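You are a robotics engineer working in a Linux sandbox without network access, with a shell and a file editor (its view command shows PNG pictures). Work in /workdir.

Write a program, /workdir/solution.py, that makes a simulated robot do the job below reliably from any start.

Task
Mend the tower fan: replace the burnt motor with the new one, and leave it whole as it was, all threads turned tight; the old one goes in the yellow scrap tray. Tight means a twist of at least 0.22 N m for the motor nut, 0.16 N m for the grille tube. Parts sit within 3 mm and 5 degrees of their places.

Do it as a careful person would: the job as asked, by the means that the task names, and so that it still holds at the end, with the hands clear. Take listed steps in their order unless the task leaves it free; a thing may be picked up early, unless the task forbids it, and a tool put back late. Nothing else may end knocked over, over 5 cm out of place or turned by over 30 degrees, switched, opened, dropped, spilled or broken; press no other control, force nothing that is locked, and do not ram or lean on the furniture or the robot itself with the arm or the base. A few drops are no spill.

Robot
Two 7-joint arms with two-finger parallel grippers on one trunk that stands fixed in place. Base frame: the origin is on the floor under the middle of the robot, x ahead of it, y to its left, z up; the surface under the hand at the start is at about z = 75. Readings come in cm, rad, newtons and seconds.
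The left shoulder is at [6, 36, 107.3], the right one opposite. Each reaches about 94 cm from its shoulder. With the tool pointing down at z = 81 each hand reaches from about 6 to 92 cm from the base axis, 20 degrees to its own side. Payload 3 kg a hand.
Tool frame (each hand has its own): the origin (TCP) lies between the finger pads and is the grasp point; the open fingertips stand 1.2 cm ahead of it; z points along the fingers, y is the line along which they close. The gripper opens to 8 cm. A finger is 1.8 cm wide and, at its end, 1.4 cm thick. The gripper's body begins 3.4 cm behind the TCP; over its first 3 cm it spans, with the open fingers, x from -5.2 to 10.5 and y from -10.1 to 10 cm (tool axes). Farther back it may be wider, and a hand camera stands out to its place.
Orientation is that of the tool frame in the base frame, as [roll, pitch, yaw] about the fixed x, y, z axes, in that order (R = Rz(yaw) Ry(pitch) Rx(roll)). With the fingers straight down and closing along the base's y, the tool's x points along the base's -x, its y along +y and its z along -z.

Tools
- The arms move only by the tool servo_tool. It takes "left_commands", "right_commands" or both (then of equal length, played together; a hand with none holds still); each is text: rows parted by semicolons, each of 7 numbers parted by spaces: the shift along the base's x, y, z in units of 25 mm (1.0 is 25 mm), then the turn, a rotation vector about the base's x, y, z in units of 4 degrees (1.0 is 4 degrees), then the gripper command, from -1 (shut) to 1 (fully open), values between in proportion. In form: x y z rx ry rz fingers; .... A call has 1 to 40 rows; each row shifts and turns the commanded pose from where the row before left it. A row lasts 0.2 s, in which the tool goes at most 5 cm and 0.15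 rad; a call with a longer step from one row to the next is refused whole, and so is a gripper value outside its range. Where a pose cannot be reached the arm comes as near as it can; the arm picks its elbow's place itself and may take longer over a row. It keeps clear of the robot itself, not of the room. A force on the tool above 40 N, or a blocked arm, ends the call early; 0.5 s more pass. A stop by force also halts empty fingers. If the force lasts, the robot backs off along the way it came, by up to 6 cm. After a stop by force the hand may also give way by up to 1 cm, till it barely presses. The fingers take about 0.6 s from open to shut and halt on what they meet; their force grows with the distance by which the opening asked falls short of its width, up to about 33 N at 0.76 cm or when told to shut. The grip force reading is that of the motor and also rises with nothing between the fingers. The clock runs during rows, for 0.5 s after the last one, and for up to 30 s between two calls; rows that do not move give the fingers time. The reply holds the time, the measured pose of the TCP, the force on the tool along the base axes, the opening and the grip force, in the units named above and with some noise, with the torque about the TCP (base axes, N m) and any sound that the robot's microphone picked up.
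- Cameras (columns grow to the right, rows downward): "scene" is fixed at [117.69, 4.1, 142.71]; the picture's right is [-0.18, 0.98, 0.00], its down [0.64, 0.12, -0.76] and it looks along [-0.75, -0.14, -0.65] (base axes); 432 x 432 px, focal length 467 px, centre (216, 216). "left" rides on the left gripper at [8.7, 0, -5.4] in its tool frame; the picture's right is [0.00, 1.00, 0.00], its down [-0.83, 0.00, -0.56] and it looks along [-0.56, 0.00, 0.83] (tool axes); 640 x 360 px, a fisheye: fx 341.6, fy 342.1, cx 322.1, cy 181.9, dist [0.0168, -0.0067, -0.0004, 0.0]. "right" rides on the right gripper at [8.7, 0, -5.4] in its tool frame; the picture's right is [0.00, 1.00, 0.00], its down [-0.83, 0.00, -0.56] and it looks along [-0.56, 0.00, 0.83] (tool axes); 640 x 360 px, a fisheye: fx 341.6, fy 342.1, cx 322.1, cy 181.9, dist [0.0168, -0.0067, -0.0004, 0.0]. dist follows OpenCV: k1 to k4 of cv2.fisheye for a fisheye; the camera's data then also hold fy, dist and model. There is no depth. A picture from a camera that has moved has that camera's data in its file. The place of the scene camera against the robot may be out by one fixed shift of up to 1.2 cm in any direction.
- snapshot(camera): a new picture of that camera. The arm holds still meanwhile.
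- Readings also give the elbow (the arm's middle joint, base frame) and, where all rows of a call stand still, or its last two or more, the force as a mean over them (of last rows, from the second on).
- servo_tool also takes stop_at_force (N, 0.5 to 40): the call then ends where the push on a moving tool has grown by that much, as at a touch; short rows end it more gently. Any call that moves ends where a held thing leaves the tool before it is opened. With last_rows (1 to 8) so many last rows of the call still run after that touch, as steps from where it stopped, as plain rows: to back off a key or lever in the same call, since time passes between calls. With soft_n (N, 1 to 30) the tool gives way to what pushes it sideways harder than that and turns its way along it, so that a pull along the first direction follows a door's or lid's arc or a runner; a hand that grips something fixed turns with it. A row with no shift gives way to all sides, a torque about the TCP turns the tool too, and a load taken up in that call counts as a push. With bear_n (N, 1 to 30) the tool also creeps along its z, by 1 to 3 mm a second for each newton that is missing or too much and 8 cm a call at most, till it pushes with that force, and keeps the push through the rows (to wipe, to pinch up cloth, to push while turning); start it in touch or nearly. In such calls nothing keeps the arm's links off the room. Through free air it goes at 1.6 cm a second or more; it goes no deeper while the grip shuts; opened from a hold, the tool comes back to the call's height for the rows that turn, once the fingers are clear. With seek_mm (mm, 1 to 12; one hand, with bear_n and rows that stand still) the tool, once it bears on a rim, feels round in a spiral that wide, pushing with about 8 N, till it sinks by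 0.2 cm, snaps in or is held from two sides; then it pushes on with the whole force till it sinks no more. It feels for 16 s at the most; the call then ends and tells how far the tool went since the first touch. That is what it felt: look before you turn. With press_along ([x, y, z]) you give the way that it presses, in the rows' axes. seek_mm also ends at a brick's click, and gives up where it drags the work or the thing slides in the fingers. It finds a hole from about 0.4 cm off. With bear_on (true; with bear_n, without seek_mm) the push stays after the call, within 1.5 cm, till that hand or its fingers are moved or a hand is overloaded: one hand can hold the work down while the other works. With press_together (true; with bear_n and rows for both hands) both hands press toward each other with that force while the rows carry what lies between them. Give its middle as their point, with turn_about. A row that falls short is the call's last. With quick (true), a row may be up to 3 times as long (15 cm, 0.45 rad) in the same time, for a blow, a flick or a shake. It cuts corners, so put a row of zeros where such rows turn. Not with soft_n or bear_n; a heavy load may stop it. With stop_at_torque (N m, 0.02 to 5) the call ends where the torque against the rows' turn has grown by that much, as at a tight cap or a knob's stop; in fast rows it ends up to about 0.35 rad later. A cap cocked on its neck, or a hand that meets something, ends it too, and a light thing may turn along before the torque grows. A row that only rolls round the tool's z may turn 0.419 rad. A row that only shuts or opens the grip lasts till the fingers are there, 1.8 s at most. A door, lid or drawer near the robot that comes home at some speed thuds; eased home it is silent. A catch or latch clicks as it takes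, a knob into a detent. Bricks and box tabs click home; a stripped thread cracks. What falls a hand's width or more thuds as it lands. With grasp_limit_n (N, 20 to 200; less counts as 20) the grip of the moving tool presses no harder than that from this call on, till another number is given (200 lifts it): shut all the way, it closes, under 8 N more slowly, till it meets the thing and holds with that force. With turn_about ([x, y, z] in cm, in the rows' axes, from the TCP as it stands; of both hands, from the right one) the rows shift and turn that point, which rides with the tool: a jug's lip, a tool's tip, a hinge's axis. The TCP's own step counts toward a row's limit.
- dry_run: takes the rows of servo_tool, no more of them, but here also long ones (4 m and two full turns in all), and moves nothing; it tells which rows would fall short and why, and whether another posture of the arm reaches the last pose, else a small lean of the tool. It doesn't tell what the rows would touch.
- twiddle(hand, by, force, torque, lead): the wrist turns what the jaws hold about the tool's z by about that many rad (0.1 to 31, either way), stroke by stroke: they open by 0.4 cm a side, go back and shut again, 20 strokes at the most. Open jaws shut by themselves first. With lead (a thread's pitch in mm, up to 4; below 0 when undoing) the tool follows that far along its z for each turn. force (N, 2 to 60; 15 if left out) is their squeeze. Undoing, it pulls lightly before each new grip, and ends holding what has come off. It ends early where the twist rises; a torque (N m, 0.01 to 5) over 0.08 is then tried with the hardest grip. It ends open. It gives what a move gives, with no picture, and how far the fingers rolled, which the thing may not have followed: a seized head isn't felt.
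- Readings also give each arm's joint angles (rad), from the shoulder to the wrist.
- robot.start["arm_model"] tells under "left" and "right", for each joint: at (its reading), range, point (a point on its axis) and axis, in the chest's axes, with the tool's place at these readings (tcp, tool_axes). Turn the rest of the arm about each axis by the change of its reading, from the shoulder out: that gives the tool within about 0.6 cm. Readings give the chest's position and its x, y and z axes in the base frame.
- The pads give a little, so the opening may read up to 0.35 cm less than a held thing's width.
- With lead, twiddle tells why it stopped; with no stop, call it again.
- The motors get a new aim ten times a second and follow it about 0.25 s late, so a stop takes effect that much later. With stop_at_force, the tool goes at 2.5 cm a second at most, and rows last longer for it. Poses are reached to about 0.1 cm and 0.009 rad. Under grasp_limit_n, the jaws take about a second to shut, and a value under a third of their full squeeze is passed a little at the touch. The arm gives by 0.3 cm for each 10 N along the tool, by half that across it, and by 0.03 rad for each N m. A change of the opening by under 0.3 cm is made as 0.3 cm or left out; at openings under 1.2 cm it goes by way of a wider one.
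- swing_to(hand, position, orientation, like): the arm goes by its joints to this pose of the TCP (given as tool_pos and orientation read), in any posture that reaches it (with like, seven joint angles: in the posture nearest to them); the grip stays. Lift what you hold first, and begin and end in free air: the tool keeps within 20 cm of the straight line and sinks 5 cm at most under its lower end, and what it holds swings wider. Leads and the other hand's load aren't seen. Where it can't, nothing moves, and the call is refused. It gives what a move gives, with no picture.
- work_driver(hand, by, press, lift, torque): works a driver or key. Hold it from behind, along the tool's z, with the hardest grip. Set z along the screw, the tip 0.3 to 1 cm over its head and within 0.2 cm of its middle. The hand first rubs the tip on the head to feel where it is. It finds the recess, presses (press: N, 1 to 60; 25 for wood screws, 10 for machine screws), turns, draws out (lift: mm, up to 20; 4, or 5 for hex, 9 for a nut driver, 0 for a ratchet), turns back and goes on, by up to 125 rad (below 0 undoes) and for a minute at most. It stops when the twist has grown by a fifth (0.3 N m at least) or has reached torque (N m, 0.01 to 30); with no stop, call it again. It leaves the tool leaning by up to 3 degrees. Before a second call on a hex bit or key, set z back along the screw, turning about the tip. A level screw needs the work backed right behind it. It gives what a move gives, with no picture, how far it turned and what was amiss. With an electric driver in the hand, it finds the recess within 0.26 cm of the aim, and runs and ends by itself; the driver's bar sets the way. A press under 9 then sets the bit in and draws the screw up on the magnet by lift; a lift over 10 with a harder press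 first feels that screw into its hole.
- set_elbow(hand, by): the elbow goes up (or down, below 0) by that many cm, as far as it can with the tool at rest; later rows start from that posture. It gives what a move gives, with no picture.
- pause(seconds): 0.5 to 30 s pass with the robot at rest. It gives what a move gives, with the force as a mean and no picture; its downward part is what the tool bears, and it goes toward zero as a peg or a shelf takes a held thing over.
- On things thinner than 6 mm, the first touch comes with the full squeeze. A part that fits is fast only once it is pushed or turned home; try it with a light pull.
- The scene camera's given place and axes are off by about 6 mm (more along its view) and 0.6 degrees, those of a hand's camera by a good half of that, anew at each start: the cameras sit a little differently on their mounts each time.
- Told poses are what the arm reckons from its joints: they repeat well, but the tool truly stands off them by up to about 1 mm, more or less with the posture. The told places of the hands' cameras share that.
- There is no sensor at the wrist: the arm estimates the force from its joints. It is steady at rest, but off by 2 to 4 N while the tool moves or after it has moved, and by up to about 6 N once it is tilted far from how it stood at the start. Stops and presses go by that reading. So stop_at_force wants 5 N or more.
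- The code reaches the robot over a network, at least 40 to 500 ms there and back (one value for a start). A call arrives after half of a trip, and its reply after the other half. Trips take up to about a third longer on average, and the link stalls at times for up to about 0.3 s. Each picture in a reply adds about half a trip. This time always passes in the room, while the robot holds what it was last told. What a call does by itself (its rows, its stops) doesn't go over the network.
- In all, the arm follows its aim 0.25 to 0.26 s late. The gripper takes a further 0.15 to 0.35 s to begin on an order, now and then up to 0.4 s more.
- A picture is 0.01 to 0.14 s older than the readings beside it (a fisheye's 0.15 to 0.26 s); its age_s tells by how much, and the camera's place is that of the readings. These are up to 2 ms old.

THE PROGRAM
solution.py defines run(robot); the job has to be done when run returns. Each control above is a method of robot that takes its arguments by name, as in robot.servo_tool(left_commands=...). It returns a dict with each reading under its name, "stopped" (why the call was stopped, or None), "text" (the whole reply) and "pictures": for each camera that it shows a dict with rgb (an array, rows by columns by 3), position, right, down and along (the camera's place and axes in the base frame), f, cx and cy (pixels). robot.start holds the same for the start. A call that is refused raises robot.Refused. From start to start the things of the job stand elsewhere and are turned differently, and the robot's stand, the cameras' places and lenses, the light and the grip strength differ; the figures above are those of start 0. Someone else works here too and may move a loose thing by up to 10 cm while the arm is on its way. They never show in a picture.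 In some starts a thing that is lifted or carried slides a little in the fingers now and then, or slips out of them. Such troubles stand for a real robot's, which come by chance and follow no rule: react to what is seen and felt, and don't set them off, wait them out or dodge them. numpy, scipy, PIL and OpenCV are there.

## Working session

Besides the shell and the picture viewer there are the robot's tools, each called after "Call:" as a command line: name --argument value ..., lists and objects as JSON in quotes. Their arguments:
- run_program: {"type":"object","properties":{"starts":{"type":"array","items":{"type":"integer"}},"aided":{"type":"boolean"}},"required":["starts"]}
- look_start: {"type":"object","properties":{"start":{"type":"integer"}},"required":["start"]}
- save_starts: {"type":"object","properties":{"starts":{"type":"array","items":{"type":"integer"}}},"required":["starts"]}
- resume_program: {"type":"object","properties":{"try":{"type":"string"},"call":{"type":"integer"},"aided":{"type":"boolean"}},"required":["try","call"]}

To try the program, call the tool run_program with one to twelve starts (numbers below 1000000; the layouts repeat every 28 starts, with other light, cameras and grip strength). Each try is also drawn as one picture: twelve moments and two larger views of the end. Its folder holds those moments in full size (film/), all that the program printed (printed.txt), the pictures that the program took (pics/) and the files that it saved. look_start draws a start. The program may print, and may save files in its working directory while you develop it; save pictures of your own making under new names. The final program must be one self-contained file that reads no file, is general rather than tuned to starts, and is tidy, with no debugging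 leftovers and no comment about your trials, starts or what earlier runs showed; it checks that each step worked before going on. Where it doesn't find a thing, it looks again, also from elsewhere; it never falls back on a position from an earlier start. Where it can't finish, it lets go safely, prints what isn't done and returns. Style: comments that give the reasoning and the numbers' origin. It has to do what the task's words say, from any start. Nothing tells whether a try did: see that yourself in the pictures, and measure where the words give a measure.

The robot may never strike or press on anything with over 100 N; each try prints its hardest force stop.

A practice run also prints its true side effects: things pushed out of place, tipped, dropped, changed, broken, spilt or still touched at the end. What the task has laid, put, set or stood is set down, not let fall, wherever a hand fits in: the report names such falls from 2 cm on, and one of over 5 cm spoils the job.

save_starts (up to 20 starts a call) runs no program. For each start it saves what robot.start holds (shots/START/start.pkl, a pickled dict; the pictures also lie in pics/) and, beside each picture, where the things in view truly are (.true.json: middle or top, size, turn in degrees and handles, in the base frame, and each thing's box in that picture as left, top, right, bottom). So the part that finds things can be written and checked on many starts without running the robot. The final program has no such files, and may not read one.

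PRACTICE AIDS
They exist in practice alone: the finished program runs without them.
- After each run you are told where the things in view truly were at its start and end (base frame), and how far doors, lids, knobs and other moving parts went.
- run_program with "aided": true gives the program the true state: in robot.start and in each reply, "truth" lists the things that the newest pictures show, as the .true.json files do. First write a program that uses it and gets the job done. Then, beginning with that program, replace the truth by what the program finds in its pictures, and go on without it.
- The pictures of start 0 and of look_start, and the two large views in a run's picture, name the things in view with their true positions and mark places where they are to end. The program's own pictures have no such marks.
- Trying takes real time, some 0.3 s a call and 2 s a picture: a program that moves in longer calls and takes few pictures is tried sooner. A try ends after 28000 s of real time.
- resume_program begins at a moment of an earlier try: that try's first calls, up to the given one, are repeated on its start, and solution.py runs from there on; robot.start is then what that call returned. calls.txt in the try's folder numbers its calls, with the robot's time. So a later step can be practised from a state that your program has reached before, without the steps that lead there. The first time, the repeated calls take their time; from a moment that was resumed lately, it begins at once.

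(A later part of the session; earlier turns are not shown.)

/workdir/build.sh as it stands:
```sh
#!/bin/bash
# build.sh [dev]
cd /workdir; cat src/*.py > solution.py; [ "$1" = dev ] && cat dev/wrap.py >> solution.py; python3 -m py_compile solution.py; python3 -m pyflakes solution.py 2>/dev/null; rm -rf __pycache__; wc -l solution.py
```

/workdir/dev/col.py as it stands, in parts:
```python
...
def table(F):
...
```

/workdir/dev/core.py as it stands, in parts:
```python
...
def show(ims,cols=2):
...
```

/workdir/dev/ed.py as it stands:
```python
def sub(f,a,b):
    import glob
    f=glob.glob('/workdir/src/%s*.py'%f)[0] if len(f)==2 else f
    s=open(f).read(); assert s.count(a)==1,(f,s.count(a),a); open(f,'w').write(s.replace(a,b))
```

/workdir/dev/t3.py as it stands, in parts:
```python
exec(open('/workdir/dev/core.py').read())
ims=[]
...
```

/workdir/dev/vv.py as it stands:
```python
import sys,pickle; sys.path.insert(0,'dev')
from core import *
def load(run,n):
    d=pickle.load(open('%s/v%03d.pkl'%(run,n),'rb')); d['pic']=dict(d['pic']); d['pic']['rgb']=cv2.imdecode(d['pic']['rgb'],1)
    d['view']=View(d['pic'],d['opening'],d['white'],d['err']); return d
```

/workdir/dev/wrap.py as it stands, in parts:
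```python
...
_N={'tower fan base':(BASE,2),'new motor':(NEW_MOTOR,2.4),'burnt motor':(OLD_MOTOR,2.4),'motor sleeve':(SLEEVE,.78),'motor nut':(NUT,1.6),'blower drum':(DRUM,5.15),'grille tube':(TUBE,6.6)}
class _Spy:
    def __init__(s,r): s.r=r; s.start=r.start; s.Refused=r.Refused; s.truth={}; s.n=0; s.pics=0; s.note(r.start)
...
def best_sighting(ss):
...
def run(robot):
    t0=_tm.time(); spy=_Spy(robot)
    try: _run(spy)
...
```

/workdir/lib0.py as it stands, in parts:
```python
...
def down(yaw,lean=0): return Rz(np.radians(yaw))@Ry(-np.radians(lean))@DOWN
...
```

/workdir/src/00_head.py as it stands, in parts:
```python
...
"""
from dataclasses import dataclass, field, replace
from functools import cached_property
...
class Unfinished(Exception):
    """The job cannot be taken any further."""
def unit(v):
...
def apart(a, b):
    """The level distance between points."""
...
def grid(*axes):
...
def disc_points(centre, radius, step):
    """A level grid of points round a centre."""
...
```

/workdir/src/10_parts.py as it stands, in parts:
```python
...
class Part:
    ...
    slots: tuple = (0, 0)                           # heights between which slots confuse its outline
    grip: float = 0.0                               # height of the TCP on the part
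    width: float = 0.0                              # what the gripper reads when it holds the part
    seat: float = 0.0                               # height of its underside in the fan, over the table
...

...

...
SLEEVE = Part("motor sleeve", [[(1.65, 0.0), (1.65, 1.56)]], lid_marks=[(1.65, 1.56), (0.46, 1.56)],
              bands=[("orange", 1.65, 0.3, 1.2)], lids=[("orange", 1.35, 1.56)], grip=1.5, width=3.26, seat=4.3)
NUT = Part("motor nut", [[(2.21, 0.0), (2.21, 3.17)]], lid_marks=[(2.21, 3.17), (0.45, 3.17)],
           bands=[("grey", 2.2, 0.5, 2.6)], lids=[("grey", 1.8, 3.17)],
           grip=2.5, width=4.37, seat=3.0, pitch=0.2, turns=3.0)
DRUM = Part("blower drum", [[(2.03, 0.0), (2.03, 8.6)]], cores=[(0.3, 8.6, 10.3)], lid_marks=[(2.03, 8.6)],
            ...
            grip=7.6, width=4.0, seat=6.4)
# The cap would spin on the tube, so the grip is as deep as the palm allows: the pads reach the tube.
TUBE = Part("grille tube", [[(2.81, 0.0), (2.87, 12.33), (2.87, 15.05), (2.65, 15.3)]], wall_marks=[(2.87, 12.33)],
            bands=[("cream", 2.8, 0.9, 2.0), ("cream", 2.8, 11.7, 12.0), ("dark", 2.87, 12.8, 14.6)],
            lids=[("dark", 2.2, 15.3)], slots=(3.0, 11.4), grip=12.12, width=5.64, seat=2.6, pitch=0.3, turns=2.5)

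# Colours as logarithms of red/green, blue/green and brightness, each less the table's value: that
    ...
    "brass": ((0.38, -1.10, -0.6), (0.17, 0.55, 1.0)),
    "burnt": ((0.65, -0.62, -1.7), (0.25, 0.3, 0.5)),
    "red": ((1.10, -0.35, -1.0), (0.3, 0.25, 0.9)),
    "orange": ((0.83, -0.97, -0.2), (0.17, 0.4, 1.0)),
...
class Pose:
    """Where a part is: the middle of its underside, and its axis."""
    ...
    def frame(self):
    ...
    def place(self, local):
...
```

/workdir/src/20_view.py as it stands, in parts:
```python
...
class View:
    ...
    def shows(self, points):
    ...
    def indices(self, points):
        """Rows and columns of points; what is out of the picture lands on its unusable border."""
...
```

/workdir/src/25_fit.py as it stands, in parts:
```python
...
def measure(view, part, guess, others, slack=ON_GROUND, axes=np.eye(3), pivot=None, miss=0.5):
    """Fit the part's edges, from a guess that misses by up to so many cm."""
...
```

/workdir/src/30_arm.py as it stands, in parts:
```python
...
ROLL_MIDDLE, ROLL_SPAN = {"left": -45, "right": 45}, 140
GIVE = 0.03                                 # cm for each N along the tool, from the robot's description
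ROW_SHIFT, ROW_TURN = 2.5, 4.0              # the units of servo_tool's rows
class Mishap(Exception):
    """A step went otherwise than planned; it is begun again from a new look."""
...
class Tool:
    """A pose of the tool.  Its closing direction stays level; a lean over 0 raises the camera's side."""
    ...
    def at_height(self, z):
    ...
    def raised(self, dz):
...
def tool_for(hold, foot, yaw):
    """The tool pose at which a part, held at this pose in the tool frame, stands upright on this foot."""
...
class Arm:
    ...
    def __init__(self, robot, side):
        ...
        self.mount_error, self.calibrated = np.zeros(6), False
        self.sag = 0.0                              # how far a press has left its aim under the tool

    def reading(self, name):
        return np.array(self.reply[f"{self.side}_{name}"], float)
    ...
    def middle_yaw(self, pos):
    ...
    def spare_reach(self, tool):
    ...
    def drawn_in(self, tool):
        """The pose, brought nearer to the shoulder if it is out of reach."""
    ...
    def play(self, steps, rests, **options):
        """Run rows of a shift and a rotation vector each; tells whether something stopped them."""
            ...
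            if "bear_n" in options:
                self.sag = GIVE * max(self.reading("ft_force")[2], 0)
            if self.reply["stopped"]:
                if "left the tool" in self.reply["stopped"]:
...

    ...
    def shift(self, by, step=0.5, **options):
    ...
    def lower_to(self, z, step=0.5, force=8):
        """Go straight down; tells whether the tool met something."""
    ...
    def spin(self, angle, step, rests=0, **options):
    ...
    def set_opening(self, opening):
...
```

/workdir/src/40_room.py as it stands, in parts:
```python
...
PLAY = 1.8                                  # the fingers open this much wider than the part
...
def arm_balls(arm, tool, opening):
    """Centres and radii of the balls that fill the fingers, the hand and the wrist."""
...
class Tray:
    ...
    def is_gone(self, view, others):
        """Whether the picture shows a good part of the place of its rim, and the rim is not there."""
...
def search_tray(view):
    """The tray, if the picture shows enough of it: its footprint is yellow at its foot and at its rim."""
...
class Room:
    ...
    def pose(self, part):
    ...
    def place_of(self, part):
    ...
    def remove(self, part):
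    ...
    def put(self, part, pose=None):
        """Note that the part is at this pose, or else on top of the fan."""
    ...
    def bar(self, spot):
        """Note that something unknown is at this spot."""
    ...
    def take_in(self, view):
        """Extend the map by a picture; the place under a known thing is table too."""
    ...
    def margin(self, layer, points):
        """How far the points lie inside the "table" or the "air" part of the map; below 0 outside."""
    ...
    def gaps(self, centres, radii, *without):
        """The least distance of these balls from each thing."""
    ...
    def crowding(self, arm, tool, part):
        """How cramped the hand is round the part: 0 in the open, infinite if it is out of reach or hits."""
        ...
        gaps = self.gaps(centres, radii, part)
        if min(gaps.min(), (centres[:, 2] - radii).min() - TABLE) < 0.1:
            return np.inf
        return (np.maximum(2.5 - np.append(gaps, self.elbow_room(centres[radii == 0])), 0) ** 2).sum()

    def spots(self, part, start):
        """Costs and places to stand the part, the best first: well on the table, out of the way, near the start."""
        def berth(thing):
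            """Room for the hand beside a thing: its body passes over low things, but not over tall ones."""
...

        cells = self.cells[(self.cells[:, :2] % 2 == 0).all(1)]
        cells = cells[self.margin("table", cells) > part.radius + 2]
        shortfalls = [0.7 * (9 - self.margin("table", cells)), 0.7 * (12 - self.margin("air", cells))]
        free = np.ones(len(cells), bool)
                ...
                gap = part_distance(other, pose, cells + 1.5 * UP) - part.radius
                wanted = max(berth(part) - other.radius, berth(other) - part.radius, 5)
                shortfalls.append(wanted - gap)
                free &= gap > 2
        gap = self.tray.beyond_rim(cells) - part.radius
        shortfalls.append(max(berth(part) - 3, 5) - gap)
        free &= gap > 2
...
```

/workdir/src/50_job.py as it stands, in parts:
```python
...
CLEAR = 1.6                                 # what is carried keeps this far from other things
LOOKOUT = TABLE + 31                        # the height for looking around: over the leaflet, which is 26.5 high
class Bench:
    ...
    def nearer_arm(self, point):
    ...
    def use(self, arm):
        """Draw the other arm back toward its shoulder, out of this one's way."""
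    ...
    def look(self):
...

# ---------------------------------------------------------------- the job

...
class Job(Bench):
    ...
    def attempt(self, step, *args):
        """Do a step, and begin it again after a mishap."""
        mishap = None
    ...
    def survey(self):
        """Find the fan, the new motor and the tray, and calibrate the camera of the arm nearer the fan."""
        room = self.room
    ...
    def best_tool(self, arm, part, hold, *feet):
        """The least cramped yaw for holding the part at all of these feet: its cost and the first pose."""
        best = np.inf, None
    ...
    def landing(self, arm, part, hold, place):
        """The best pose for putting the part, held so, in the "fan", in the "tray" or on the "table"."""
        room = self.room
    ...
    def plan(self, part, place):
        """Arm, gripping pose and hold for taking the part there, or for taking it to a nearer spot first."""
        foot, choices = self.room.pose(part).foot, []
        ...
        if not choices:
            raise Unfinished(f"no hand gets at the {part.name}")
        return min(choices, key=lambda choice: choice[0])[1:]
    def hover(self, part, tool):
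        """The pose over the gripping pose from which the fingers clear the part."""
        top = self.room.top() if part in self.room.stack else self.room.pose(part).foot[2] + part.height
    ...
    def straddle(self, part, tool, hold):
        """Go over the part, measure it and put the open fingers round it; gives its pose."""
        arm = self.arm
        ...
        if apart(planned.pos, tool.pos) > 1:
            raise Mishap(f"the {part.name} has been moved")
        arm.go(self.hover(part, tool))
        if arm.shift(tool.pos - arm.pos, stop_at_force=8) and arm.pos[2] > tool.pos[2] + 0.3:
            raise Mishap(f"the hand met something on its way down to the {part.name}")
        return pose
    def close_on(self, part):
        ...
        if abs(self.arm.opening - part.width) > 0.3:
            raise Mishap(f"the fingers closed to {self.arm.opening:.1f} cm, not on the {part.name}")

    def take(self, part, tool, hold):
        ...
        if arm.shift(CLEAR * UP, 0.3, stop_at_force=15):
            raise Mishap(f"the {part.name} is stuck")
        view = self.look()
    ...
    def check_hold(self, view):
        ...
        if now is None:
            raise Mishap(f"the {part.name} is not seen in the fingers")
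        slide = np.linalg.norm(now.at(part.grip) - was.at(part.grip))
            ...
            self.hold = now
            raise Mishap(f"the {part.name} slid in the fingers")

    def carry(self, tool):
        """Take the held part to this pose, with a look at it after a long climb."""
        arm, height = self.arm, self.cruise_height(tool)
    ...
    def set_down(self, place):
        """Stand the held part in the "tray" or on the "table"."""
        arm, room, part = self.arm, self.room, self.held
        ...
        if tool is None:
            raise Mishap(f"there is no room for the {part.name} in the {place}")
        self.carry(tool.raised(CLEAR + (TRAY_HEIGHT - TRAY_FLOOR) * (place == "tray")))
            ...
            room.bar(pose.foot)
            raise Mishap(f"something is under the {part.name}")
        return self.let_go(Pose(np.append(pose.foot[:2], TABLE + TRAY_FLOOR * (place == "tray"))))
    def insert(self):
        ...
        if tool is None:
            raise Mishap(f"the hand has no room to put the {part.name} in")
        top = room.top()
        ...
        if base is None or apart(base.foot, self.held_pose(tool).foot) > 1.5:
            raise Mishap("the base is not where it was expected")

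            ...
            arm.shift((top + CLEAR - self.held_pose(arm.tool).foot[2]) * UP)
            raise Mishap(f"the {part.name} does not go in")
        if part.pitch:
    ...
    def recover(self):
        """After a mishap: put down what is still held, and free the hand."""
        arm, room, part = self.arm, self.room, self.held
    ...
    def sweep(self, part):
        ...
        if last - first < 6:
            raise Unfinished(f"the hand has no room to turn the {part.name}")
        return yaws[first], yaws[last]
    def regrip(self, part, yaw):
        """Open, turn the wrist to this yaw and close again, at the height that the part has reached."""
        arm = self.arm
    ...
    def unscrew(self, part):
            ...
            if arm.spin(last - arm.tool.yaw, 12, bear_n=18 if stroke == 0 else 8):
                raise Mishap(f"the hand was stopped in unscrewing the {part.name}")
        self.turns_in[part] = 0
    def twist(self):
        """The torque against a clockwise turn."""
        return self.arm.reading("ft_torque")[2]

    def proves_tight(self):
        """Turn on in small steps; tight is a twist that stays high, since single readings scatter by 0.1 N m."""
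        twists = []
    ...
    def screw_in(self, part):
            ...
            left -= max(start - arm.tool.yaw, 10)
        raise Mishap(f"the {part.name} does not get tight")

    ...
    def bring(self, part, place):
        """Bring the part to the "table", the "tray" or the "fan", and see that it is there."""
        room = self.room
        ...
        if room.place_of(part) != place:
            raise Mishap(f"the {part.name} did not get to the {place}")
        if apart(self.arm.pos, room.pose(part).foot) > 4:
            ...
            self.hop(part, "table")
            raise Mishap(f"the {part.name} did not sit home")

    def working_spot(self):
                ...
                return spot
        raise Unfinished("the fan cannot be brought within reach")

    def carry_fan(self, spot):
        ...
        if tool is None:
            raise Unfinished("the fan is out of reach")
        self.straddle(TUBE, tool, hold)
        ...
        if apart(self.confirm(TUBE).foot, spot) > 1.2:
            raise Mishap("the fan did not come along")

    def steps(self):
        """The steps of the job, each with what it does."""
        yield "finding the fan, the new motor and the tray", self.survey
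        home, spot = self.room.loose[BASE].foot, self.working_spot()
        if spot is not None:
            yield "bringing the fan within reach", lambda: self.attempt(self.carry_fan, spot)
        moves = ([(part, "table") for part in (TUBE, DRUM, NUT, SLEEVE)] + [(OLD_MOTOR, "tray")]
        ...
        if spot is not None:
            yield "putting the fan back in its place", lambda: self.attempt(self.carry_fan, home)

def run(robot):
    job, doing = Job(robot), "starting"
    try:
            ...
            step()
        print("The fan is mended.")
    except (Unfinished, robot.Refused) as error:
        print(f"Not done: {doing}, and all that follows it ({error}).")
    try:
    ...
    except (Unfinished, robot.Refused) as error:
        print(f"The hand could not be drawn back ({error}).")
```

```bash
cd /workdir && cat > dev/t4.py <<'E'
from vv import *
ims=[]
for r,n in (('025_start4',153),('025_start4',155),('025_start11',142),('025_start11',146)):
    d=load('runs/'+r,n); v=d['view']; w=Pose(*d['loose']['burnt motor'])
    s=measure(v,OLD_MOTOR,w,{}); print(s.edges,s.colours)
    for c,p,nr in OLD_MOTOR.patches:
        P=s.pose.place(p); ok=((unit(v.eye-P)*nr).sum(1)>.2)&v.shows(P); print('  ',c,np.median(v.colours[v.indices(P[ok])],axis=0),COLOURS[c])
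    ims.append(v.pic['rgb'])
show(ims)
E
python3 dev/t4.py
```

```text
0.8695998 0.33578087396454065
   burnt [ 0.75 -1.57 -1.93] ((0.65, -0.62, -1.7), (0.25, 0.3, 0.5))
   red [ 1.01 -1.53 -1.39] ((1.1, -0.35, -1.0), (0.3, 0.25, 0.9))
   burnt [ 0.55 -0.49 -1.58] ((0.65, -0.62, -1.7), (0.25, 0.3, 0.5))
0.885889 0.26737584147291876
   burnt [ 0.64 -1.57 -1.69] ((0.65, -0.62, -1.7), (0.25, 0.3, 0.5))
   red [ 0.89 -1.43 -1.51] ((1.1, -0.35, -1.0), (0.3, 0.25, 0.9))
   burnt [ 0.61 -0.84 -1.52] ((0.65, -0.62, -1.7), (0.25, 0.3, 0.5))
0.927618 0.3554334301501512
   burnt [ 0.75 -1.31 -1.72] ((0.65, -0.62, -1.7), (0.25, 0.3, 0.5))
   red [ 1.08 -1.27 -1.17] ((1.1, -0.35, -1.0), (0.3, 0.25, 0.9))
   burnt [ 0.59 -0.52 -1.3 ] ((0.65, -0.62, -1.7), (0.25, 0.3, 0.5))
0.8947368 0.1827263111869494
   burnt [ 0.69 -1.32 -0.9 ] ((0.65, -0.62, -1.7), (0.25, 0.3, 0.5))
   red [ 0.74 -0.95 -0.6 ] ((1.1, -0.35, -1.0), (0.3, 0.25, 0.9))
   burnt [ 0.6  -0.6  -0.98] ((0.65, -0.62, -1.7), (0.25, 0.3, 0.5))
```

View /workdir/v/a.png

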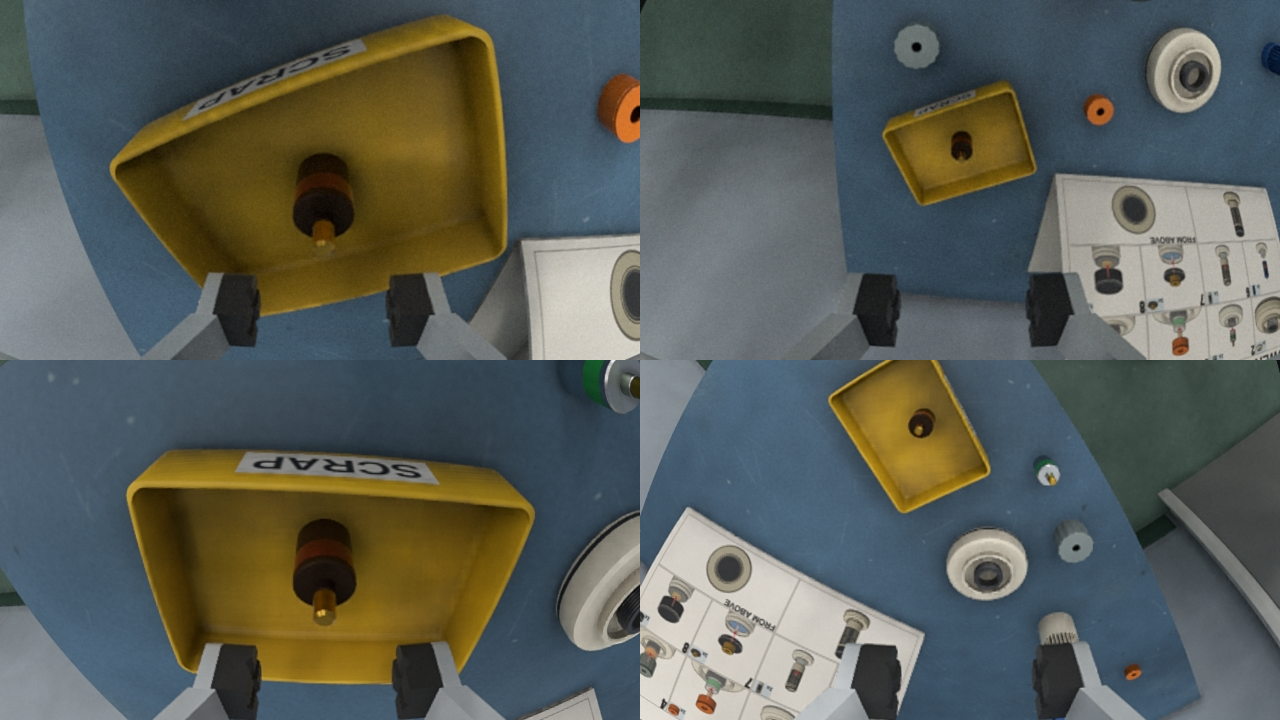

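```bash
cd /workdir && grep -h "^   #" runs/025_start2/printed.txt | sed -n '16,41p;72,100p' | grep -v " n1 " | cut -c4-135
```

```text
#16 42s(2) l n7 d[0.  0.  0.3] t-121 -> [73.82 12.19 90.1 ] y-140.7 l0.3 F[-2.1 -0.6 -0.5] T[ 0.   -0.16 -0.21] w7.39 
#17 44s(1) l n2 d[-0.04 -0.05 -0.33] t0 -> [73.74 12.16 89.78] y-140.5 l0.4 F[ 1.3 -0.6  0.2] T[ 0.07  0.14 -0.08] w7.39 
#19 47s(9) l n6 d[0. 0. 0.] t0 -> [73.82 12.04 89.66] y-140.5 l0.7 F[-3.6 -0.9 18.3] T[ 0.21  0.28 -0.23] w5.63 bear_n=18 
#20 52s(18) l n19 d[0. 0. 0.] t216 -> [73.89 12.14 89.76] y75.5 l0.1 F[-1.9  0.3 18.6] T[ 0.04  0.44 -0.31] w5.63 bear_n=18 
#22 56s(9) l n11 d[0.   0.   0.86] t-216 -> [73.79 12.15 89.6 ] y-140.6 l0.4 F[-0.4 -1.2  2.2] T[ 0.   -0.04 -0.29] w7.42 
#23 58s(3) l n2 d[-0.01 -0.01  0.12] t0 -> [73.77 12.15 89.6 ] y-140.1 l0.4 F[-0.7 -1.3  0. ] T[ 0.03 -0.07 -0.27] w7.42 
#25 64s(27) l n18 d[0. 0. 0.] t216 -> [73.82 12.1  89.73] y75.4 l0.0 F[-1.7  0.5 10.5] T[ 0.42  0.07 -0.14] w5.63 bear_n=8 heard: sn
#27 68s(4) l n11 d[0.   0.   0.61] t-216 -> [73.76 12.15 89.77] y-140.7 l0.4 F[-0.5 -0.9  0. ] T[-0.02 -0.03 -0.14] w7.45 
#28 70s(1) l n2 d[ 0.02 -0.01 -0.02] t0 -> [73.76 12.13 89.81] y-140.2 l0.4 F[0.1 0.2 1. ] T[-0.15 -0.05 -0.19] w7.45 
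#30 76s(15) l n18 d[0. 0. 0.] t216 -> [73.83 12.12 89.96] y75.4 l0.1 F[-2.2  1.2  7.1] T[-0.14 -0.17 -0.3 ] w5.68 bear_n=8 
#32 80s(7) l n11 d[0.   0.   0.51] t-216 -> [73.77 12.1  89.92] y-140.9 l0.2 F[ 0.9 -1.7  1.4] T[ 0.07  0.14 -0.32] w7.48 
#33 82s(3) l n2 d[0.01 0.04 0.04] t0 -> [73.78 12.12 89.92] y-140.3 l0.1 F[ 1.5 -0.8 -0.2] T[-0.11  0.23 -0.37] w7.48 
#35 88s(24) l n18 d[0. 0. 0.] t216 -> [73.84 12.14 90.02] y75.6 l0.1 F[-2.6  0.5  8.1] T[-0.02  0.24 -0.28] w5.66 bear_n=8 
#37 92s(8) l n11 d[0.   0.   0.54] t-216 -> [73.84 12.16 90.05] y-140.4 l0.3 F[ 1.7 -0.3  1.1] T[-0.05  0.13 -0.14] w7.45 
#38 94s(2) l n2 d[-0.06 -0.02  0.  ] t0 -> [73.72 12.18 90.1 ] y-140.3 l0.3 F[ 1.1 -1.1 -0.5] T[-0.01  0.07 -0.15] w7.45 
#40 100s(26) l n18 d[0. 0. 0.] t216 -> [73.81 12.13 90.12] y75.6 l0.1 F[-0.8 -1.2  5.7] T[ 0.31  0.   -0.24] w5.63 bear_n=8 
#41 102s(9) l n8 d[0.   0.   1.77] t0 -> [73.71 12.14 91.35] y75.7 l0.1 F[ 1.2 -1.4 -2.2] T[ 0.    0.06 -0.17] w5.63 stop_at_force=1
#72 160s(2) l n3 d[ 0.03  0.   -0.01] t-0 -> [73.66 12.2  85.29] y-19.5 l0.2 F[1.4 1.1 1.3] T[-0.23  0.19 -0.29] w6.19 
#73 163s(4) l n11 d[ 0.02  0.03 -4.8 ] t0 -> [73.73 12.19 80.56] y-19.5 l0.2 F[ 1.2 -0.9  1.5] T[-0.09  0.11 -0.23] w6.19 stop_at_fo
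#75 166s(3) l n9 d[0.  0.  0.3] t-157 -> [73.66 12.18 80.81] y-176.6 l0.2 F[ 0.7 -1.   0.2] T[-0.11  0.04 -0.07] w6.19 
#76 168s(1) l n2 d[ 0.03  0.04 -0.26] t0 -> [73.7  12.23 80.59] y-176.2 l0.1 F[ 0.7 -0.3  0.6] T[ 0.02 -0.04  0.04] w6.19 
#78 171s(5) l n6 d[0. 0. 0.] t0 -> [73.71 12.18 80.59] y-176.3 l0.3 F[-5.6  0.8 15.7] T[0.01 0.12 0.01] w4.42 bear_n=18 
#79 176s(17) l n21 d[0. 0. 0.] t252 -> [73.86 12.33 80.66] y75.3 l-0.1 F[-5.4  2.1 19.9] T[-0.08  0.22 -0.11] w4.42 bear_n=18 
#81 181s(4) l n13 d[0.  0.  0.9] t-252 -> [73.71 12.26 80.45] y-176.7 l0.3 F[ 1.2 -0.8 -0.2] T[ 0.01  0.07 -0.17] w6.13 
#82 182s(1) l n2 d[-0.02 -0.04  0.2 ] t0 -> [73.71 12.2  80.62] y-176.2 l0.3 F[ 0.3  0.9 -0.8] T[-0.2  -0.02 -0.34] w6.13 
#84 189s(15) l n21 d[0. 0. 0.] t252 -> [73.85 12.33 80.74] y75.4 l0.0 F[-0.8  1.8  8.5] T[-0.05 -0.1  -0.15] w4.42 bear_n=8 
#86 194s(3) l n13 d[0.   0.   0.56] t-252 -> [73.7  12.23 80.68] y-177.0 l0.2 F[-0.8 -0.2 -0.4] T[-0.18 -0.17 -0.19] w6.22 
#87 195s(1) l n2 d[-0.01 -0.01  0.06] t0 -> [73.71 12.24 80.68] y-176.5 l0.2 F[-0.2 -0.4 -0.5] T[-0.16  0.01 -0.18] w6.22 
#89 202s(17) l n22 d[0. 0. 0.] t252 -> [73.86 12.34 80.8 ] y75.9 l0.0 F[-1.7  2.1 10.5] T[-0.08  0.03 -0.12] w4.45 bear_n=8 
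#91 207s(4) l n13 d[0.   0.   0.61] t-252 -> [73.7  12.21 80.8 ] y-177.0 l0.2 F[-0.2 -0.7 -0.7] T[-0.06  0.   -0.16] w6.13 
#92 208s(1) l n2 d[-0.01  0.01  0.  ] t0 -> [73.69 12.17 80.81] y-176.6 l0.2 F[-0.5 -1.  -0.6] T[-0.06 -0.07 -0.14] w6.13 
#94 215s(16) l n22 d[0. 0. 0.] t252 -> [73.84 12.34 80.91] y75.8 l0.0 F[-6.5  2.7  9.5] T[ 0.05 -0.54 -0.27] w4.34 bear_n=8 
#96 220s(4) l n13 d[0.   0.   0.59] t-252 -> [73.67 12.21 80.83] y-176.7 l0.2 F[-0.7  0.3 -0.9] T[-0.04 -0.12 -0.19] w6.13 
#97 221s(1) l n2 d[0.02 0.01 0.08] t0 -> [73.69 12.21 80.93] y-176.5 l0.2 F[-0.8 -1.6 -1.3] T[ 0.07 -0.11 -0.15] w6.13 
#99 228s(16) l n22 d[0. 0. 0.] t252 -> [73.87 12.34 80.95] y76.0 l0.2 F[1.4 1.2 8.1] T[ 0.    0.07 -0.08] w4.42 bear_n=8 
#100 231s(7) l n8 d[0.   0.   1.84] t0 -> [73.74 12.19 82.2 ] y75.8 l0.2 F[-1.6  0.1 -1.8] T[-0.15 -0.09 -0.17] w4.42 stop_at_force=
```

```bash
cd /workdir && grep -n "heard" runs/0*/printed.txt | sed 's/\(.\{60\}\).*heard/\1 ... heard/' | cut -c1-150; grep -i "heard\|sound" -r runs/025*/calls.txt | head
```

```text
runs/008_start1/printed.txt:7:125.5 twiddle l [74.36, 4.47,  ... heard: pop|fingers rolled: -2.339|strokes: 2|stopped: it has come off its thread and 
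runs/023_start2/printed.txt:139:   #117 251s l n7 d[0.  0.   ... heard: pop
runs/025_start2/printed.txt:29:   #24 60s(7) l n1 d[0. 0. 0. ... heard: pop
runs/025_start2/printed.txt:30:   #25 64s(27) l n18 d[0. 0.  ... heard: snap
runs/025_start3/printed.txt:46:   #41 101s(9) l n8 d[0.  0.  ... heard: pop
runs/025_start4/printed.txt:44:   #39 100s(5) l n1 d[0. 0. 0 ... heard: pop
runs/025_start4/printed.txt:45:   #40 104s(29) l n18 d[0. 0. ... heard: snap
```

```bash
cd /workdir && python3 - <<'E'
import sys; sys.path.insert(0,'dev')
from ed import sub
# parts
sub('10','''    grip: float = 0.0                               # height of the TCP on the part
''','''    grip: float = 0.0                               # height of the TCP on the part for carrying it
    turning_grip: float = 0.0                       # and for turning it
''')
sub('10','grip=1.5, width=3.26','grip=1.65, width=3.26')
sub('10','grip=2.5, width=4.37','grip=2.5, turning_grip=2.5, width=4.37')
sub('10','''# The cap would spin on the tube, so the grip is as deep as the palm allows: the pads reach the tube.
''','''# The cap would spin on the tube, so the turning grip is as deep as the palm allows: the pads reach the
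# tube.  Pads across the cap's rim can prise it off, though, so the tube is carried by the cap alone.
''')
sub('10','slots=(3.0, 11.4), grip=12.12, width=5.64, seat','slots=(3.0, 11.4),\n            grip=13.8, turning_grip=12.25, width=5.66, seat')
sub('10','"burnt": ((0.65, -0.62, -1.7), (0.25, 0.3, 0.5)),','"burnt": ((0.66, -0.95, -1.6), (0.22, 0.65, 0.6)),')
sub('10','"red": ((1.10, -0.35, -1.0), (0.3, 0.25, 0.9)),','"red": ((1.05, -0.8, -1.0), (0.3, 0.7, 0.9)),')
# arm
sub('30','GIVE = 0.03                                 # cm for each N along the tool, from the robot\'s description','GIVE = 0.065                                # a press takes the aim so many cm under the tool for each N (measured)')
sub('30','''                self.sag = GIVE * max(self.reading("ft_force")[2], 0)
''','''                self.sag = GIVE * options["bear_n"]
            self.sounds += re.findall(r"\\b(?:pop|snap)\\b", self.reply["text"])
''')
sub('30','''# how far a press has left its aim under the tool
''','''# how far a press has left its aim under the tool
        self.sounds = []                            # a pop is the cap coming off, a snap is its going home
''')
sub('00','from dataclasses','import re\nfrom dataclasses')
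# room
sub('40','''        if min(gaps.min(), (centres[:, 2] - radii).min() - TABLE) < 0.1:
''','''        if gaps.min() < 0.1 or (centres[:, 2] - radii).min() < TABLE - 0.3:
''')
s=open('src/40_room.py').read()
a=s.index('        def berth(thing):'); b=s.index('        cells = self.cells[(self.cells[:, :2] % 2')
s=s[:a]+s[b:]
open('src/40_room.py','w').write(s)
sub('40','''                wanted = max(berth(part) - other.radius, berth(other) - part.radius, 5)
                shortfalls.append(wanted - gap)
''','''                # The hand's body passes over low things, but needs room beside tall ones.
                shortfalls.append((9 if max(part.height, other.height) > 6 else 5) - gap)
''')
sub('40','shortfalls.append(max(berth(part) - 3, 5) - gap)','shortfalls.append((7 if part.height > 6 else 5) - gap)')
sub('40','0.7 * (9 - self.margin("table", cells)), 0.7 * (12 - self.margin("air", cells))','0.7 * (8 - self.margin("table", cells)), 0.7 * (12 - self.margin("air", cells))')

s=open('src/50_job.py').read()
a=s.index('# ---------------------------------------------------------------- the job')
open('src/50_look.py','w').write(s[:a])
open('src/60_job.py','w').write(s[a:])
import os; os.remove('src/50_job.py')
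E
cat > src/60_job.py <<'E'
# ---------------------------------------------------------------- the job

LEANS = (0, -12, -22, 30, 40)               # a lean lengthens the reach; beyond -22 the camera nears the table
ATTEMPTS = 8
THREAD_START = 0.6                          # a part that lies on its thread is this far over its seat
# Pressed down with 15 N the base holds about 0.5 N m before it slips on the table.  That is twice
# what the threads need, and less than what harms them.
TIGHT = 0.36


def nominal_hold(part, lean):
    """An upright part's pose in the tool frame.  A leaning hand grips higher, as its fingers' corners dip."""
    sin, cos = np.sin(np.radians(lean)), np.cos(np.radians(lean))
    axis = np.array([sin, 0, -cos])
    return Pose(-(part.grip + 0.9 * abs(sin)) * axis, axis)


class Job(Bench):
    def __init__(self, robot):
        super().__init__(robot)
        self.fitter = None                          # the arm that works on the fan
        self.screwed = {NUT, TUBE}                  # the parts that are on their threads

    def attempt(self, step, *args):
        """Do a step, and begin it again after a mishap."""
        mishap = None
        for _ in range(ATTEMPTS):
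            try:
                if mishap:
                    self.recover()
                return step(*args)
            except Mishap as error:
                mishap = error
                print("again:", mishap)
        raise Unfinished(str(mishap))

    def survey(self):
        """Find the fan, the new motor and the tray, and calibrate the camera of the arm nearer the fan."""
        room = self.room
        middle = np.append(np.mean([arm.pos[:2] for arm in self.arms], axis=0), TABLE) + [12, 0, 0]
        for view in [arm.view(self.robot.start) for arm in self.arms]:
            room.tray = room.tray or search_tray(view)
            for part in (BASE, NEW_MOTOR):
                if part not in room.loose:
                    self.pick_out(view, part, middle, 50)
            room.take_in(view)
        self.use(self.nearer_arm(room.loose[BASE].foot if BASE in room.loose else middle))
        if BASE not in room.loose:
            self.attempt(self.find, BASE, middle)
        self.attempt(self.calibrate, BASE)
        self.fitter = self.arm
        if NEW_MOTOR not in room.loose:
            self.attempt(self.find, NEW_MOTOR, middle)
        if room.tray is None:
            self.attempt(self.find_tray, middle)

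    # ---- choosing poses

    def best_tool(self, arm, part, hold, *feet):
        """The least cramped yaw for holding the part at all of these feet: its cost and the first pose."""
        best = np.inf, None
        for roll in range(-135, 136, 15):
            tools = [tool_for(hold, foot, arm.middle_yaw(feet[0]) + roll) for foot in feet]
            cost = abs(roll + ROLL_MIDDLE[arm.side]) / 150
            for tool in tools:
                cost += self.room.crowding(arm, tool, part) + max(1.5 - arm.spare_reach(tool), 0)
            best = min(best, (cost, tools[0]), key=lambda choice: choice[0])
        return best

    def shaft_way(self, part):
        """The part's foot in the fan, and where it is lifted clear of what stays there."""
        foot = self.room.loose[BASE].foot
        return foot + part.seat * UP, np.append(foot[:2], self.room.top(part) + CLEAR)

    def landing(self, arm, part, hold, place):
        """The best pose for putting the part, held so, in the "fan", in the "tray" or on the "table"."""
        room = self.room
        if place == "fan":
            # Only the tube has to be lifted so high that it may take a lean to reach.
            suits = arm is self.fitter and abs(hold.axis[0]) < (0.4 if part is TUBE else 0.1)
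            return self.best_tool(arm, part, hold, *self.shaft_way(part)) if suits else (np.inf, None)
        if place == "tray":
            options = sorted(((0.2 * np.linalg.norm(local), room.tray.place(local))
                              for local in grid(np.linspace(-3.5, 3.5, 5), [-1.5, 0, 1.5], [TRAY_FLOOR])),
                             key=lambda option: option[0])
        else:
            # The arm that takes it on must reach it with the fingers straight down.
            taker = self.nearer_arm(room.tray.centre) if part is OLD_MOTOR else self.fitter
            start = self.held_pose(arm.tool).foot if self.held else room.pose(part).foot
            options = [(cost, spot) for cost, spot in room.spots(part, start)
                       if all(40 < apart(spot, a.shoulder) < 76 for a in (arm, taker))]
        best = np.inf, None
        for extra, foot in options[:40]:
            if extra < best[0]:
                cost, tool = self.best_tool(arm, part, hold, foot)
                best = min(best, (extra + cost, tool), key=lambda choice: choice[0])
        return best

    def plan(self, part, place):
        """Arm, gripping pose and hold for taking the part there, or for taking it to a nearer spot first."""
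        in_fan, choices = part in self.room.stack, []
        feet = self.shaft_way(part) if in_fan else [self.room.pose(part).foot]
        for arm in [self.fitter] if in_fan else self.arms:
            for lean in LEANS[:3 if part is TUBE else 1 if in_fan else None]:
                hold = nominal_hold(part, lean)
                cost, tool = self.best_tool(arm, part, hold, *feet)
                cost += abs(lean) / 12 + 2 * (arm is not self.arm)
                if cost < min([c[0] for c in choices] + [np.inf]):
                    onward = 0 if place == "table" else self.landing(arm, part, hold, place)[0]
                    detour = 8 if in_fan else 1000
                    choices += [(cost + onward, arm, tool, hold, place), (cost + detour, arm, tool, hold, "table")]
        if not choices:
            raise Unfinished(f"no hand gets at the {part.name}")
        return min(choices, key=lambda choice: choice[0])[1:]

    def hover(self, part, tool):
        """The pose over the gripping pose from which the fingers clear the part."""
        top = self.room.top() if part in self.room.stack else self.room.pose(part).foot[2] + part.height
        return self.arm.drawn_in(tool.at_height(top + 1.5 + CLEAR))

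    # ---- gripping and letting go

    def straddle(self, part, tool, hold):
        """Go over the part, measure it and put the open fingers round it; gives its pose."""
        arm = self.arm
        arm.set_opening(part.width + PLAY)
        self.travel(self.hover(part, tool))
        pose = self.confirm(part)
        planned, tool = tool, tool_for(hold, pose.foot, tool.yaw)
        if apart(planned.pos, tool.pos) > 1:
            raise Mishap(f"the {part.name} has been moved")
        arm.go(self.hover(part, tool))
        if arm.shift(tool.pos - arm.pos, stop_at_force=8) and arm.pos[2] > tool.pos[2] + 0.3:
            raise Mishap(f"the hand met something on its way down to the {part.name}")
        return pose

    def close_on(self, part):
        self.arm.set_opening(0)
        if abs(self.arm.opening - part.width) > 0.3:
            raise Mishap(f"the fingers closed to {self.arm.opening:.1f} cm, not on the {part.name}")

    def cap_is_off(self):
        return self.fitter.sounds[-1:] == ["pop"]

    def press_cap(self):
        """Press the gripped cap home on the tube; push fits take 24 N at the most."""
        self.arm.play([], 12, bear_n=26)
        self.arm.sounds.clear()

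    def take(self, part, tool, hold):
        """Grip the part and lift it a little."""
        arm, room = self.arm, self.room
        pose = self.straddle(part, tool, hold)
        self.close_on(part)
        if part is TUBE and self.cap_is_off():
            self.press_cap()
        from_fan = part in room.stack
        room.remove(part)
        # The pads centre the part between them; along them it stays where it was seen.
        self.held = part
        self.hold = Pose((pose.foot - arm.pos) @ arm.rot * [1, 0, 1], pose.axis @ arm.rot * [1, 0, 1])
        if arm.shift(CLEAR * UP, 0.3, stop_at_force=15):
            raise Mishap(f"the {part.name} is stuck")
        view = self.look()
        if from_fan and part.pitch and (self.cap_is_off() or self.base_is_lifted(view)):
            self.screwed.add(part)
            raise Mishap(f"the {part.name} is still on its thread")
        self.check_hold(view)

    def base_is_lifted(self, view):
        foot, shape = self.room.loose[BASE].foot, self.room.shape(BASE)
        seen = best_sighting(measure(view, shape, Pose(foot + lift * UP), self.hiding(BASE), (0.3, 0.3, 0.3, 0, 0, 0))
                             for lift in (0, CLEAR))
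        return seen is not None and seen.pose.foot[2] > TABLE + CLEAR / 2

    def check_hold(self, view):
        """Make sure that the held part has not slid or turned in the fingers by more than a fit may err."""
        part, was = self.held, self.hold
        if part is TUBE and self.cap_is_off():
            raise Mishap("the cap came off the tube")
        now = self.sight_held(view) if abs(self.arm.opening - part.width) < 0.5 else None
        if now is None:
            raise Mishap(f"the {part.name} is not seen in the fingers")
        slide = max(np.linalg.norm(now.at(height) - was.at(height)) for height in (0, part.grip))
        if slide > 0.45 or np.degrees(np.arccos(min(now.axis @ was.axis, 1))) > 7:
            self.hold = now
            raise Mishap(f"the {part.name} slid in the fingers")

    def carry(self, tool):
        """Take the held part to this pose, with a look at it after a long climb."""
        arm, height = self.arm, self.cruise_height(tool)
        if height > arm.pos[2] + 3:
            arm.go(arm.drawn_in(arm.tool.at_height(height)), step=1.5)
            self.check_hold(self.look())
        self.travel(tool)

    def rise_from(self, part):
        self.arm.set_opening(part.width + PLAY)
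        self.arm.go(self.hover(part, self.arm.tool), step=1.5)

    def let_go(self, pose=None):
        """Open the fingers and rise from the held part, which stands at this pose or else is in the fan."""
        part, self.held = self.held, None
        self.room.put(part, pose)
        self.rise_from(part)

    def set_down(self, place):
        """Stand the held part in the "tray" or on the "table"."""
        arm, room, part = self.arm, self.room, self.held
        tool = self.landing(arm, part, self.hold, place)[1]
        if tool is None:
            raise Mishap(f"there is no room for the {part.name} in the {place}")
        self.carry(tool.raised(CLEAR + (TRAY_HEIGHT - TRAY_FLOOR) * (place == "tray")))
        tray, view = room.tray, self.look()
        self.check_hold(view)
        if place == "tray" and tray.is_gone(view, self.hiding()):
            if room.tray is tray:
                self.find_tray(tray.centre)
            return self.set_down(place)
        arm.lower_to(tool.pos[2] + 0.7)
        met = arm.lower_to(tool.pos[2] - 0.7, 0.12, 5)
        pose = self.held_pose(arm.tool)
        if met and arm.pos[2] > tool.pos[2] + 0.6:
            room.bar(pose.foot)
            raise Mishap(f"something is under the {part.name}")
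        return self.let_go(Pose(np.append(pose.foot[:2], TABLE + TRAY_FLOOR * (place == "tray"))))

    def insert(self):
        """Put the held part in its place on the fan; a threaded part stays where its thread begins."""
        arm, room, part = self.arm, self.room, self.held
        tool = self.landing(arm, part, self.hold, "fan")[1]
        if tool is None:
            raise Mishap(f"the hand has no room to put the {part.name} in")
        top = room.top()
        self.carry(tool.raised(top + CLEAR - TABLE - part.seat))
        view = self.look()
        self.check_hold(view)
        base = self.sight(view, BASE)
        if base is None or apart(base.foot, self.held_pose(tool).foot) > 1.5:
            raise Mishap("the base is not where it was expected")

        def way_to(height):
            return np.append(base.foot[:2], height) - arm.pos - arm.rot @ self.hold.foot

        rest = TABLE + part.seat + THREAD_START * bool(part.pitch)
        arm.shift(way_to(top + 0.6), 0.4)
        arm.shift(way_to(top + 0.4), 0.2)
        if top > rest + 3 and not arm.shift(way_to(rest + 2), stop_at_force=6):
            arm.shift(way_to(rest + 1.9), 0.2)
        arm.shift(way_to(rest - 0.4), 0.15, stop_at_force=6)
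        for options in ({"bear_n": 7}, {"bear_n": 9, "seek_mm": 3}):
            if way_to(rest)[2] < -0.4:
                arm.play([], 8, press_along=[0, 0, -1], **options)
        if way_to(rest)[2] < -0.4:
            arm.shift((top + CLEAR - self.held_pose(arm.tool).foot[2]) * UP)
            raise Mishap(f"the {part.name} does not go in")
        self.let_go()

    def recover(self):
        """After a mishap: put down what is still held, and free the hand."""
        arm, room, part = self.arm, self.room, self.held
        if part is None:
            arm.set_opening(max(arm.asked_opening, arm.opening + PLAY))
            if arm.pos[2] < LOOKOUT - 8:
                arm.go(arm.drawn_in(arm.tool.raised(7)), step=1.5)
            return
        foot = self.held_pose(arm.tool).foot
        over_fan = apart(foot, room.loose[BASE].foot) < 1.5
        cap_only = part is TUBE and self.cap_is_off()
        if arm.opening < part.width - 0.6:
            # It has left the fingers.  The next look tells where it really is.
            self.let_go(None if over_fan else Pose(np.append(foot[:2], TABLE)))
            self.find(part, foot)
        elif cap_only or over_fan and foot[2] < room.top() + 0.5:
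            arm.lower_to(arm.pos[2] - (foot[2] - TABLE - part.seat * over_fan) - 0.5, 0.25, 6)
            if cap_only:
                self.press_cap()
            self.let_go(None if over_fan else Pose(np.append(foot[:2], TABLE)))
        else:
            self.set_down("table")

    # ---- threads

    def reach_for_thread(self, part):
        """Put the open fingers round the part; gives its height over its seat and the yaws to turn between."""
        room, arm = self.room, self.fitter
        self.use(arm)
        hold = Pose(part.turning_grip * UP, -UP)
        centre = room.pose(part).at(part.turning_grip)
        yaws = arm.middle_yaw(centre) + np.arange(-120, 141, 10)
        balls = (arm_balls(arm, Tool(centre, yaw), part.width + PLAY) for yaw in yaws)
        free = np.array([room.gaps(*b, BASE).min() > 0.7 for b in balls] + [False])
        runs = [(start, start + np.argmin(free[start:]) - 1) for start in np.flatnonzero(free)]
        first, last = yaws[list(max(runs + [(0, 0)], key=lambda run: run[1] - run[0]))]
        if last - first < 60:
            raise Unfinished(f"the hand has no room to turn the {part.name}")
        pose = self.straddle(part, Tool(centre, np.clip(arm.tool.yaw, first, last)), hold)
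        return pose.foot[2] - TABLE - part.seat, first, last

    def regrip(self, part, yaw, higher=0.0):
        """Open, turn the wrist to this yaw and close again, at the height that the part has reached."""
        arm = self.arm
        arm.set_opening(part.width + PLAY)
        lowest = TABLE + part.seat + part.turning_grip
        height = np.clip(arm.pos[2], lowest, lowest + part.pitch * part.turns) + higher
        arm.sag += 0.4                              # a palm that rubs on the cap would turn the tube along
        arm.spin(yaw - arm.tool.yaw, 22)
        arm.shift(np.append(self.room.loose[BASE].foot[:2], height) - arm.pos)
        self.close_on(part)

    def unscrew(self, part):
        """Turn the part off its thread, with over half a turn to spare, and leave it lying on the thread."""
        arm = self.fitter
        lift, first, last = self.reach_for_thread(part)
        total = 360 * (part.turns * np.clip(1 - lift / THREAD_START, 0.15, 1) + 0.55)
        count = int(np.ceil(total / (last - first)))
        for stroke in range(count):
            self.regrip(part, last - total / count)
            if stroke == 0:
                # Press before the first turn, or the base would turn instead.
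                arm.play([], 6, bear_n=18)
            if arm.spin(last - arm.tool.yaw, 18 if stroke else 12, bear_n=10 if stroke else 18):
                raise Mishap(f"the hand was stopped in unscrewing the {part.name}")
        self.rise_from(part)
        if self.confirm(part).foot[2] < TABLE + part.seat + THREAD_START - 0.2:
            raise Mishap(f"the {part.name} has not come up its thread")
        self.screwed.discard(part)

    def twist(self):
        """The torque against a clockwise turn."""
        return self.arm.reading("ft_torque")[2]

    def proves_tight(self):
        """Turn on in small steps; tight is a twist that stays high, since single readings scatter by 0.1 N m."""
        twists = []
        while len(twists) < 6:
            self.arm.spin(-3, 2, 4, bear_n=15)
            twists.append(self.twist())
            if len(twists) >= 3 and np.mean(twists[-3:]) > TIGHT:
                return True
            if len(twists) >= 2 and np.mean(twists[-2:]) < 0.6 * TIGHT:
                break
        return False

    def tighten(self, part):
        """Turn the part down its thread until it is tight."""
        arm = self.fitter
        self.bring(part, "fan")
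        _, first, last = self.reach_for_thread(part)
        self.screwed.add(part)
        left, start = 360 * (part.turns + 2), first
        while True:
            if start < first + 20:
                self.regrip(part, last)
                arm.play([], 4, bear_n=13)
            start = arm.tool.yaw
            stopped = arm.spin(first - start, 9, 3, bear_n=13, stop_at_torque=0.28)
            if (stopped or self.twist() > 0.8 * TIGHT) and self.proves_tight():
                break
            left, start = left - max(start - arm.tool.yaw, 10), arm.tool.yaw
            if left < 0:
                raise Mishap(f"the {part.name} does not get tight")
        if part is TUBE:
            self.regrip(part, arm.tool.yaw, part.grip - part.turning_grip)
            self.press_cap()
        self.rise_from(part)
        if self.confirm(part).foot[2] > TABLE + part.seat + 0.25:
            self.hop(part, "table")
            raise Mishap(f"the {part.name} went tight short of its seat")

    # ---- whole steps

    def hop(self, part, place):
        if part in self.screwed:
            self.unscrew(part)
        arm, tool, hold, place = self.plan(part, place)
        self.use(arm)
        if not arm.calibrated:
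            self.calibrate(part)
            tool = tool_for(hold, self.room.pose(part).foot, tool.yaw)
        self.take(part, tool, hold)
        if place == "fan":
            self.insert()
        else:
            self.set_down(place)

    def bring(self, part, place):
        """Bring the part to the "table", the "tray" or the "fan", and see that it is there."""
        room = self.room
        for _ in range(3):
            if room.place_of(part) != place:
                self.hop(part, place)
        if room.place_of(part) != place:
            raise Mishap(f"the {part.name} did not get to the {place}")
        if apart(self.arm.pos, room.pose(part).foot) > 4:
            self.travel(self.hover(part, self.plan(part, "table")[1]))
        pose = self.confirm(part)
        if place == "fan" and pose.foot[2] > TABLE + part.seat + THREAD_START * bool(part.pitch) + 0.3:
            self.hop(part, "table")
            raise Mishap(f"the {part.name} did not sit home")

    def working_spot(self):
        """The nearest place for the fan at which the hand gets over it and can turn beside the leaflet."""
        room, arm, foot = self.room, self.fitter, self.room.loose[BASE].foot
        highest = (room.top() + 1.5 + CLEAR - TABLE) * UP

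        def suits(spot, spare, margin):
            return arm.spare_reach(Tool(spot + highest, 0)) > spare and room.margin("air", spot) > margin

        if suits(foot, 0.4, 7.5):
            return None
        for spot in sorted(disc_points(foot, 18, 1), key=lambda spot: apart(spot, foot)):
            way = np.linspace(foot, spot, 8)[1:] + 1.5 * UP
            if (suits(spot, 2, 9) and room.margin("table", spot) > BASE.radius + 2
                    and room.gaps(way, BASE.radius, BASE).min() > 0.7):
                return spot
        raise Unfinished("the fan cannot be brought within reach")

    def carry_fan(self, spot):
        """Carry the whole fan by its cap to this spot, just over the table and without turning it."""
        arm, room = self.arm, self.room
        feet = [foot + TUBE.seat * UP for foot in (room.loose[BASE].foot, spot)]
        choices = []
        for lean in (0, -12, -22):
            hold = nominal_hold(TUBE, lean)
            cost, tool = self.best_tool(arm, TUBE, hold, *feet)
            choices.append((cost + abs(lean) / 4, tool, hold))
        cost, tool, hold = min(choices, key=lambda choice: choice[0])
        if tool is None:
            raise Unfinished("the fan is out of reach")
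        self.straddle(TUBE, tool, hold)
        self.close_on(TUBE)
        tool, way = arm.tool, spot - room.loose[BASE].foot
        arm.shift(0.7 * UP, 0.15)
        if not self.cap_is_off():
            arm.shift(way, 0.4, stop_at_force=12)
        arm.lower_to(tool.pos[2] - 0.1, 0.12, 10)
        self.press_cap()
        room.loose[BASE] = Pose(room.loose[BASE].foot + (arm.pos - tool.pos) * [1, 1, 0])
        self.rise_from(TUBE)
        if apart(self.confirm(TUBE).foot, spot) > 1.2:
            raise Mishap("the fan did not come along")

    def steps(self):
        """The steps of the job, each with what it does."""
        yield "finding the fan, the new motor and the tray", self.survey
        home, spot = self.room.loose[BASE].foot, self.working_spot()
        if spot is not None:
            yield "bringing the fan within reach", lambda: self.attempt(self.carry_fan, spot)
        for part in (TUBE, DRUM, NUT, SLEEVE):
            yield f"taking off the {part.name}", lambda: self.attempt(self.bring, part, "table")
        yield "putting the burnt motor in the tray", lambda: self.attempt(self.bring, OLD_MOTOR, "tray")
        for part in (NEW_MOTOR, SLEEVE, NUT, DRUM, TUBE):
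            yield f"fitting the {part.name}", lambda: (self.attempt(self.tighten, part) if part.pitch else
                                                       self.attempt(self.bring, part, "fan"))
        if spot is not None:
            yield "putting the fan back in its place", lambda: self.attempt(self.carry_fan, home)


def run(robot):
    job, doing = Job(robot), "starting"
    try:
        for doing, step in job.steps():
            print(doing)
            step()
        print("The fan is mended.")
    except (Unfinished, robot.Refused) as error:
        print(f"Not done: {doing}, and all that follows it ({error}).")
    try:
        if job.held or job.arm.asked_opening == 0:
            job.attempt(job.recover)
        job.attempt(job.withdraw)
    except (Unfinished, robot.Refused) as error:
        print(f"The hand could not be drawn back ({error}).")
E
python3 - <<'E'
import sys; sys.path.insert(0,'/workdir/dev')
from ed import sub
sub('/workdir/dev/wrap.py','''class _Spy:''','''_print=print; _LOG=open('log.txt','w'); _SPY=[None]
def print(*a):
    _print(*a,file=_LOG,flush=True); t=' '.join(map(str,a))
    if not t.startswith(('   ','finding','taking','putting the b','fitting')): _print('[%s]'%(_SPY[0] and _SPY[0].n),t)
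class _Spy:''')
sub('/workdir/dev/wrap.py','spy=_Spy(robot)','spy=_SPY[0]=_Spy(robot)')
E
cd /workdir; ./build.sh dev
```

```text
1563 solution.py
```

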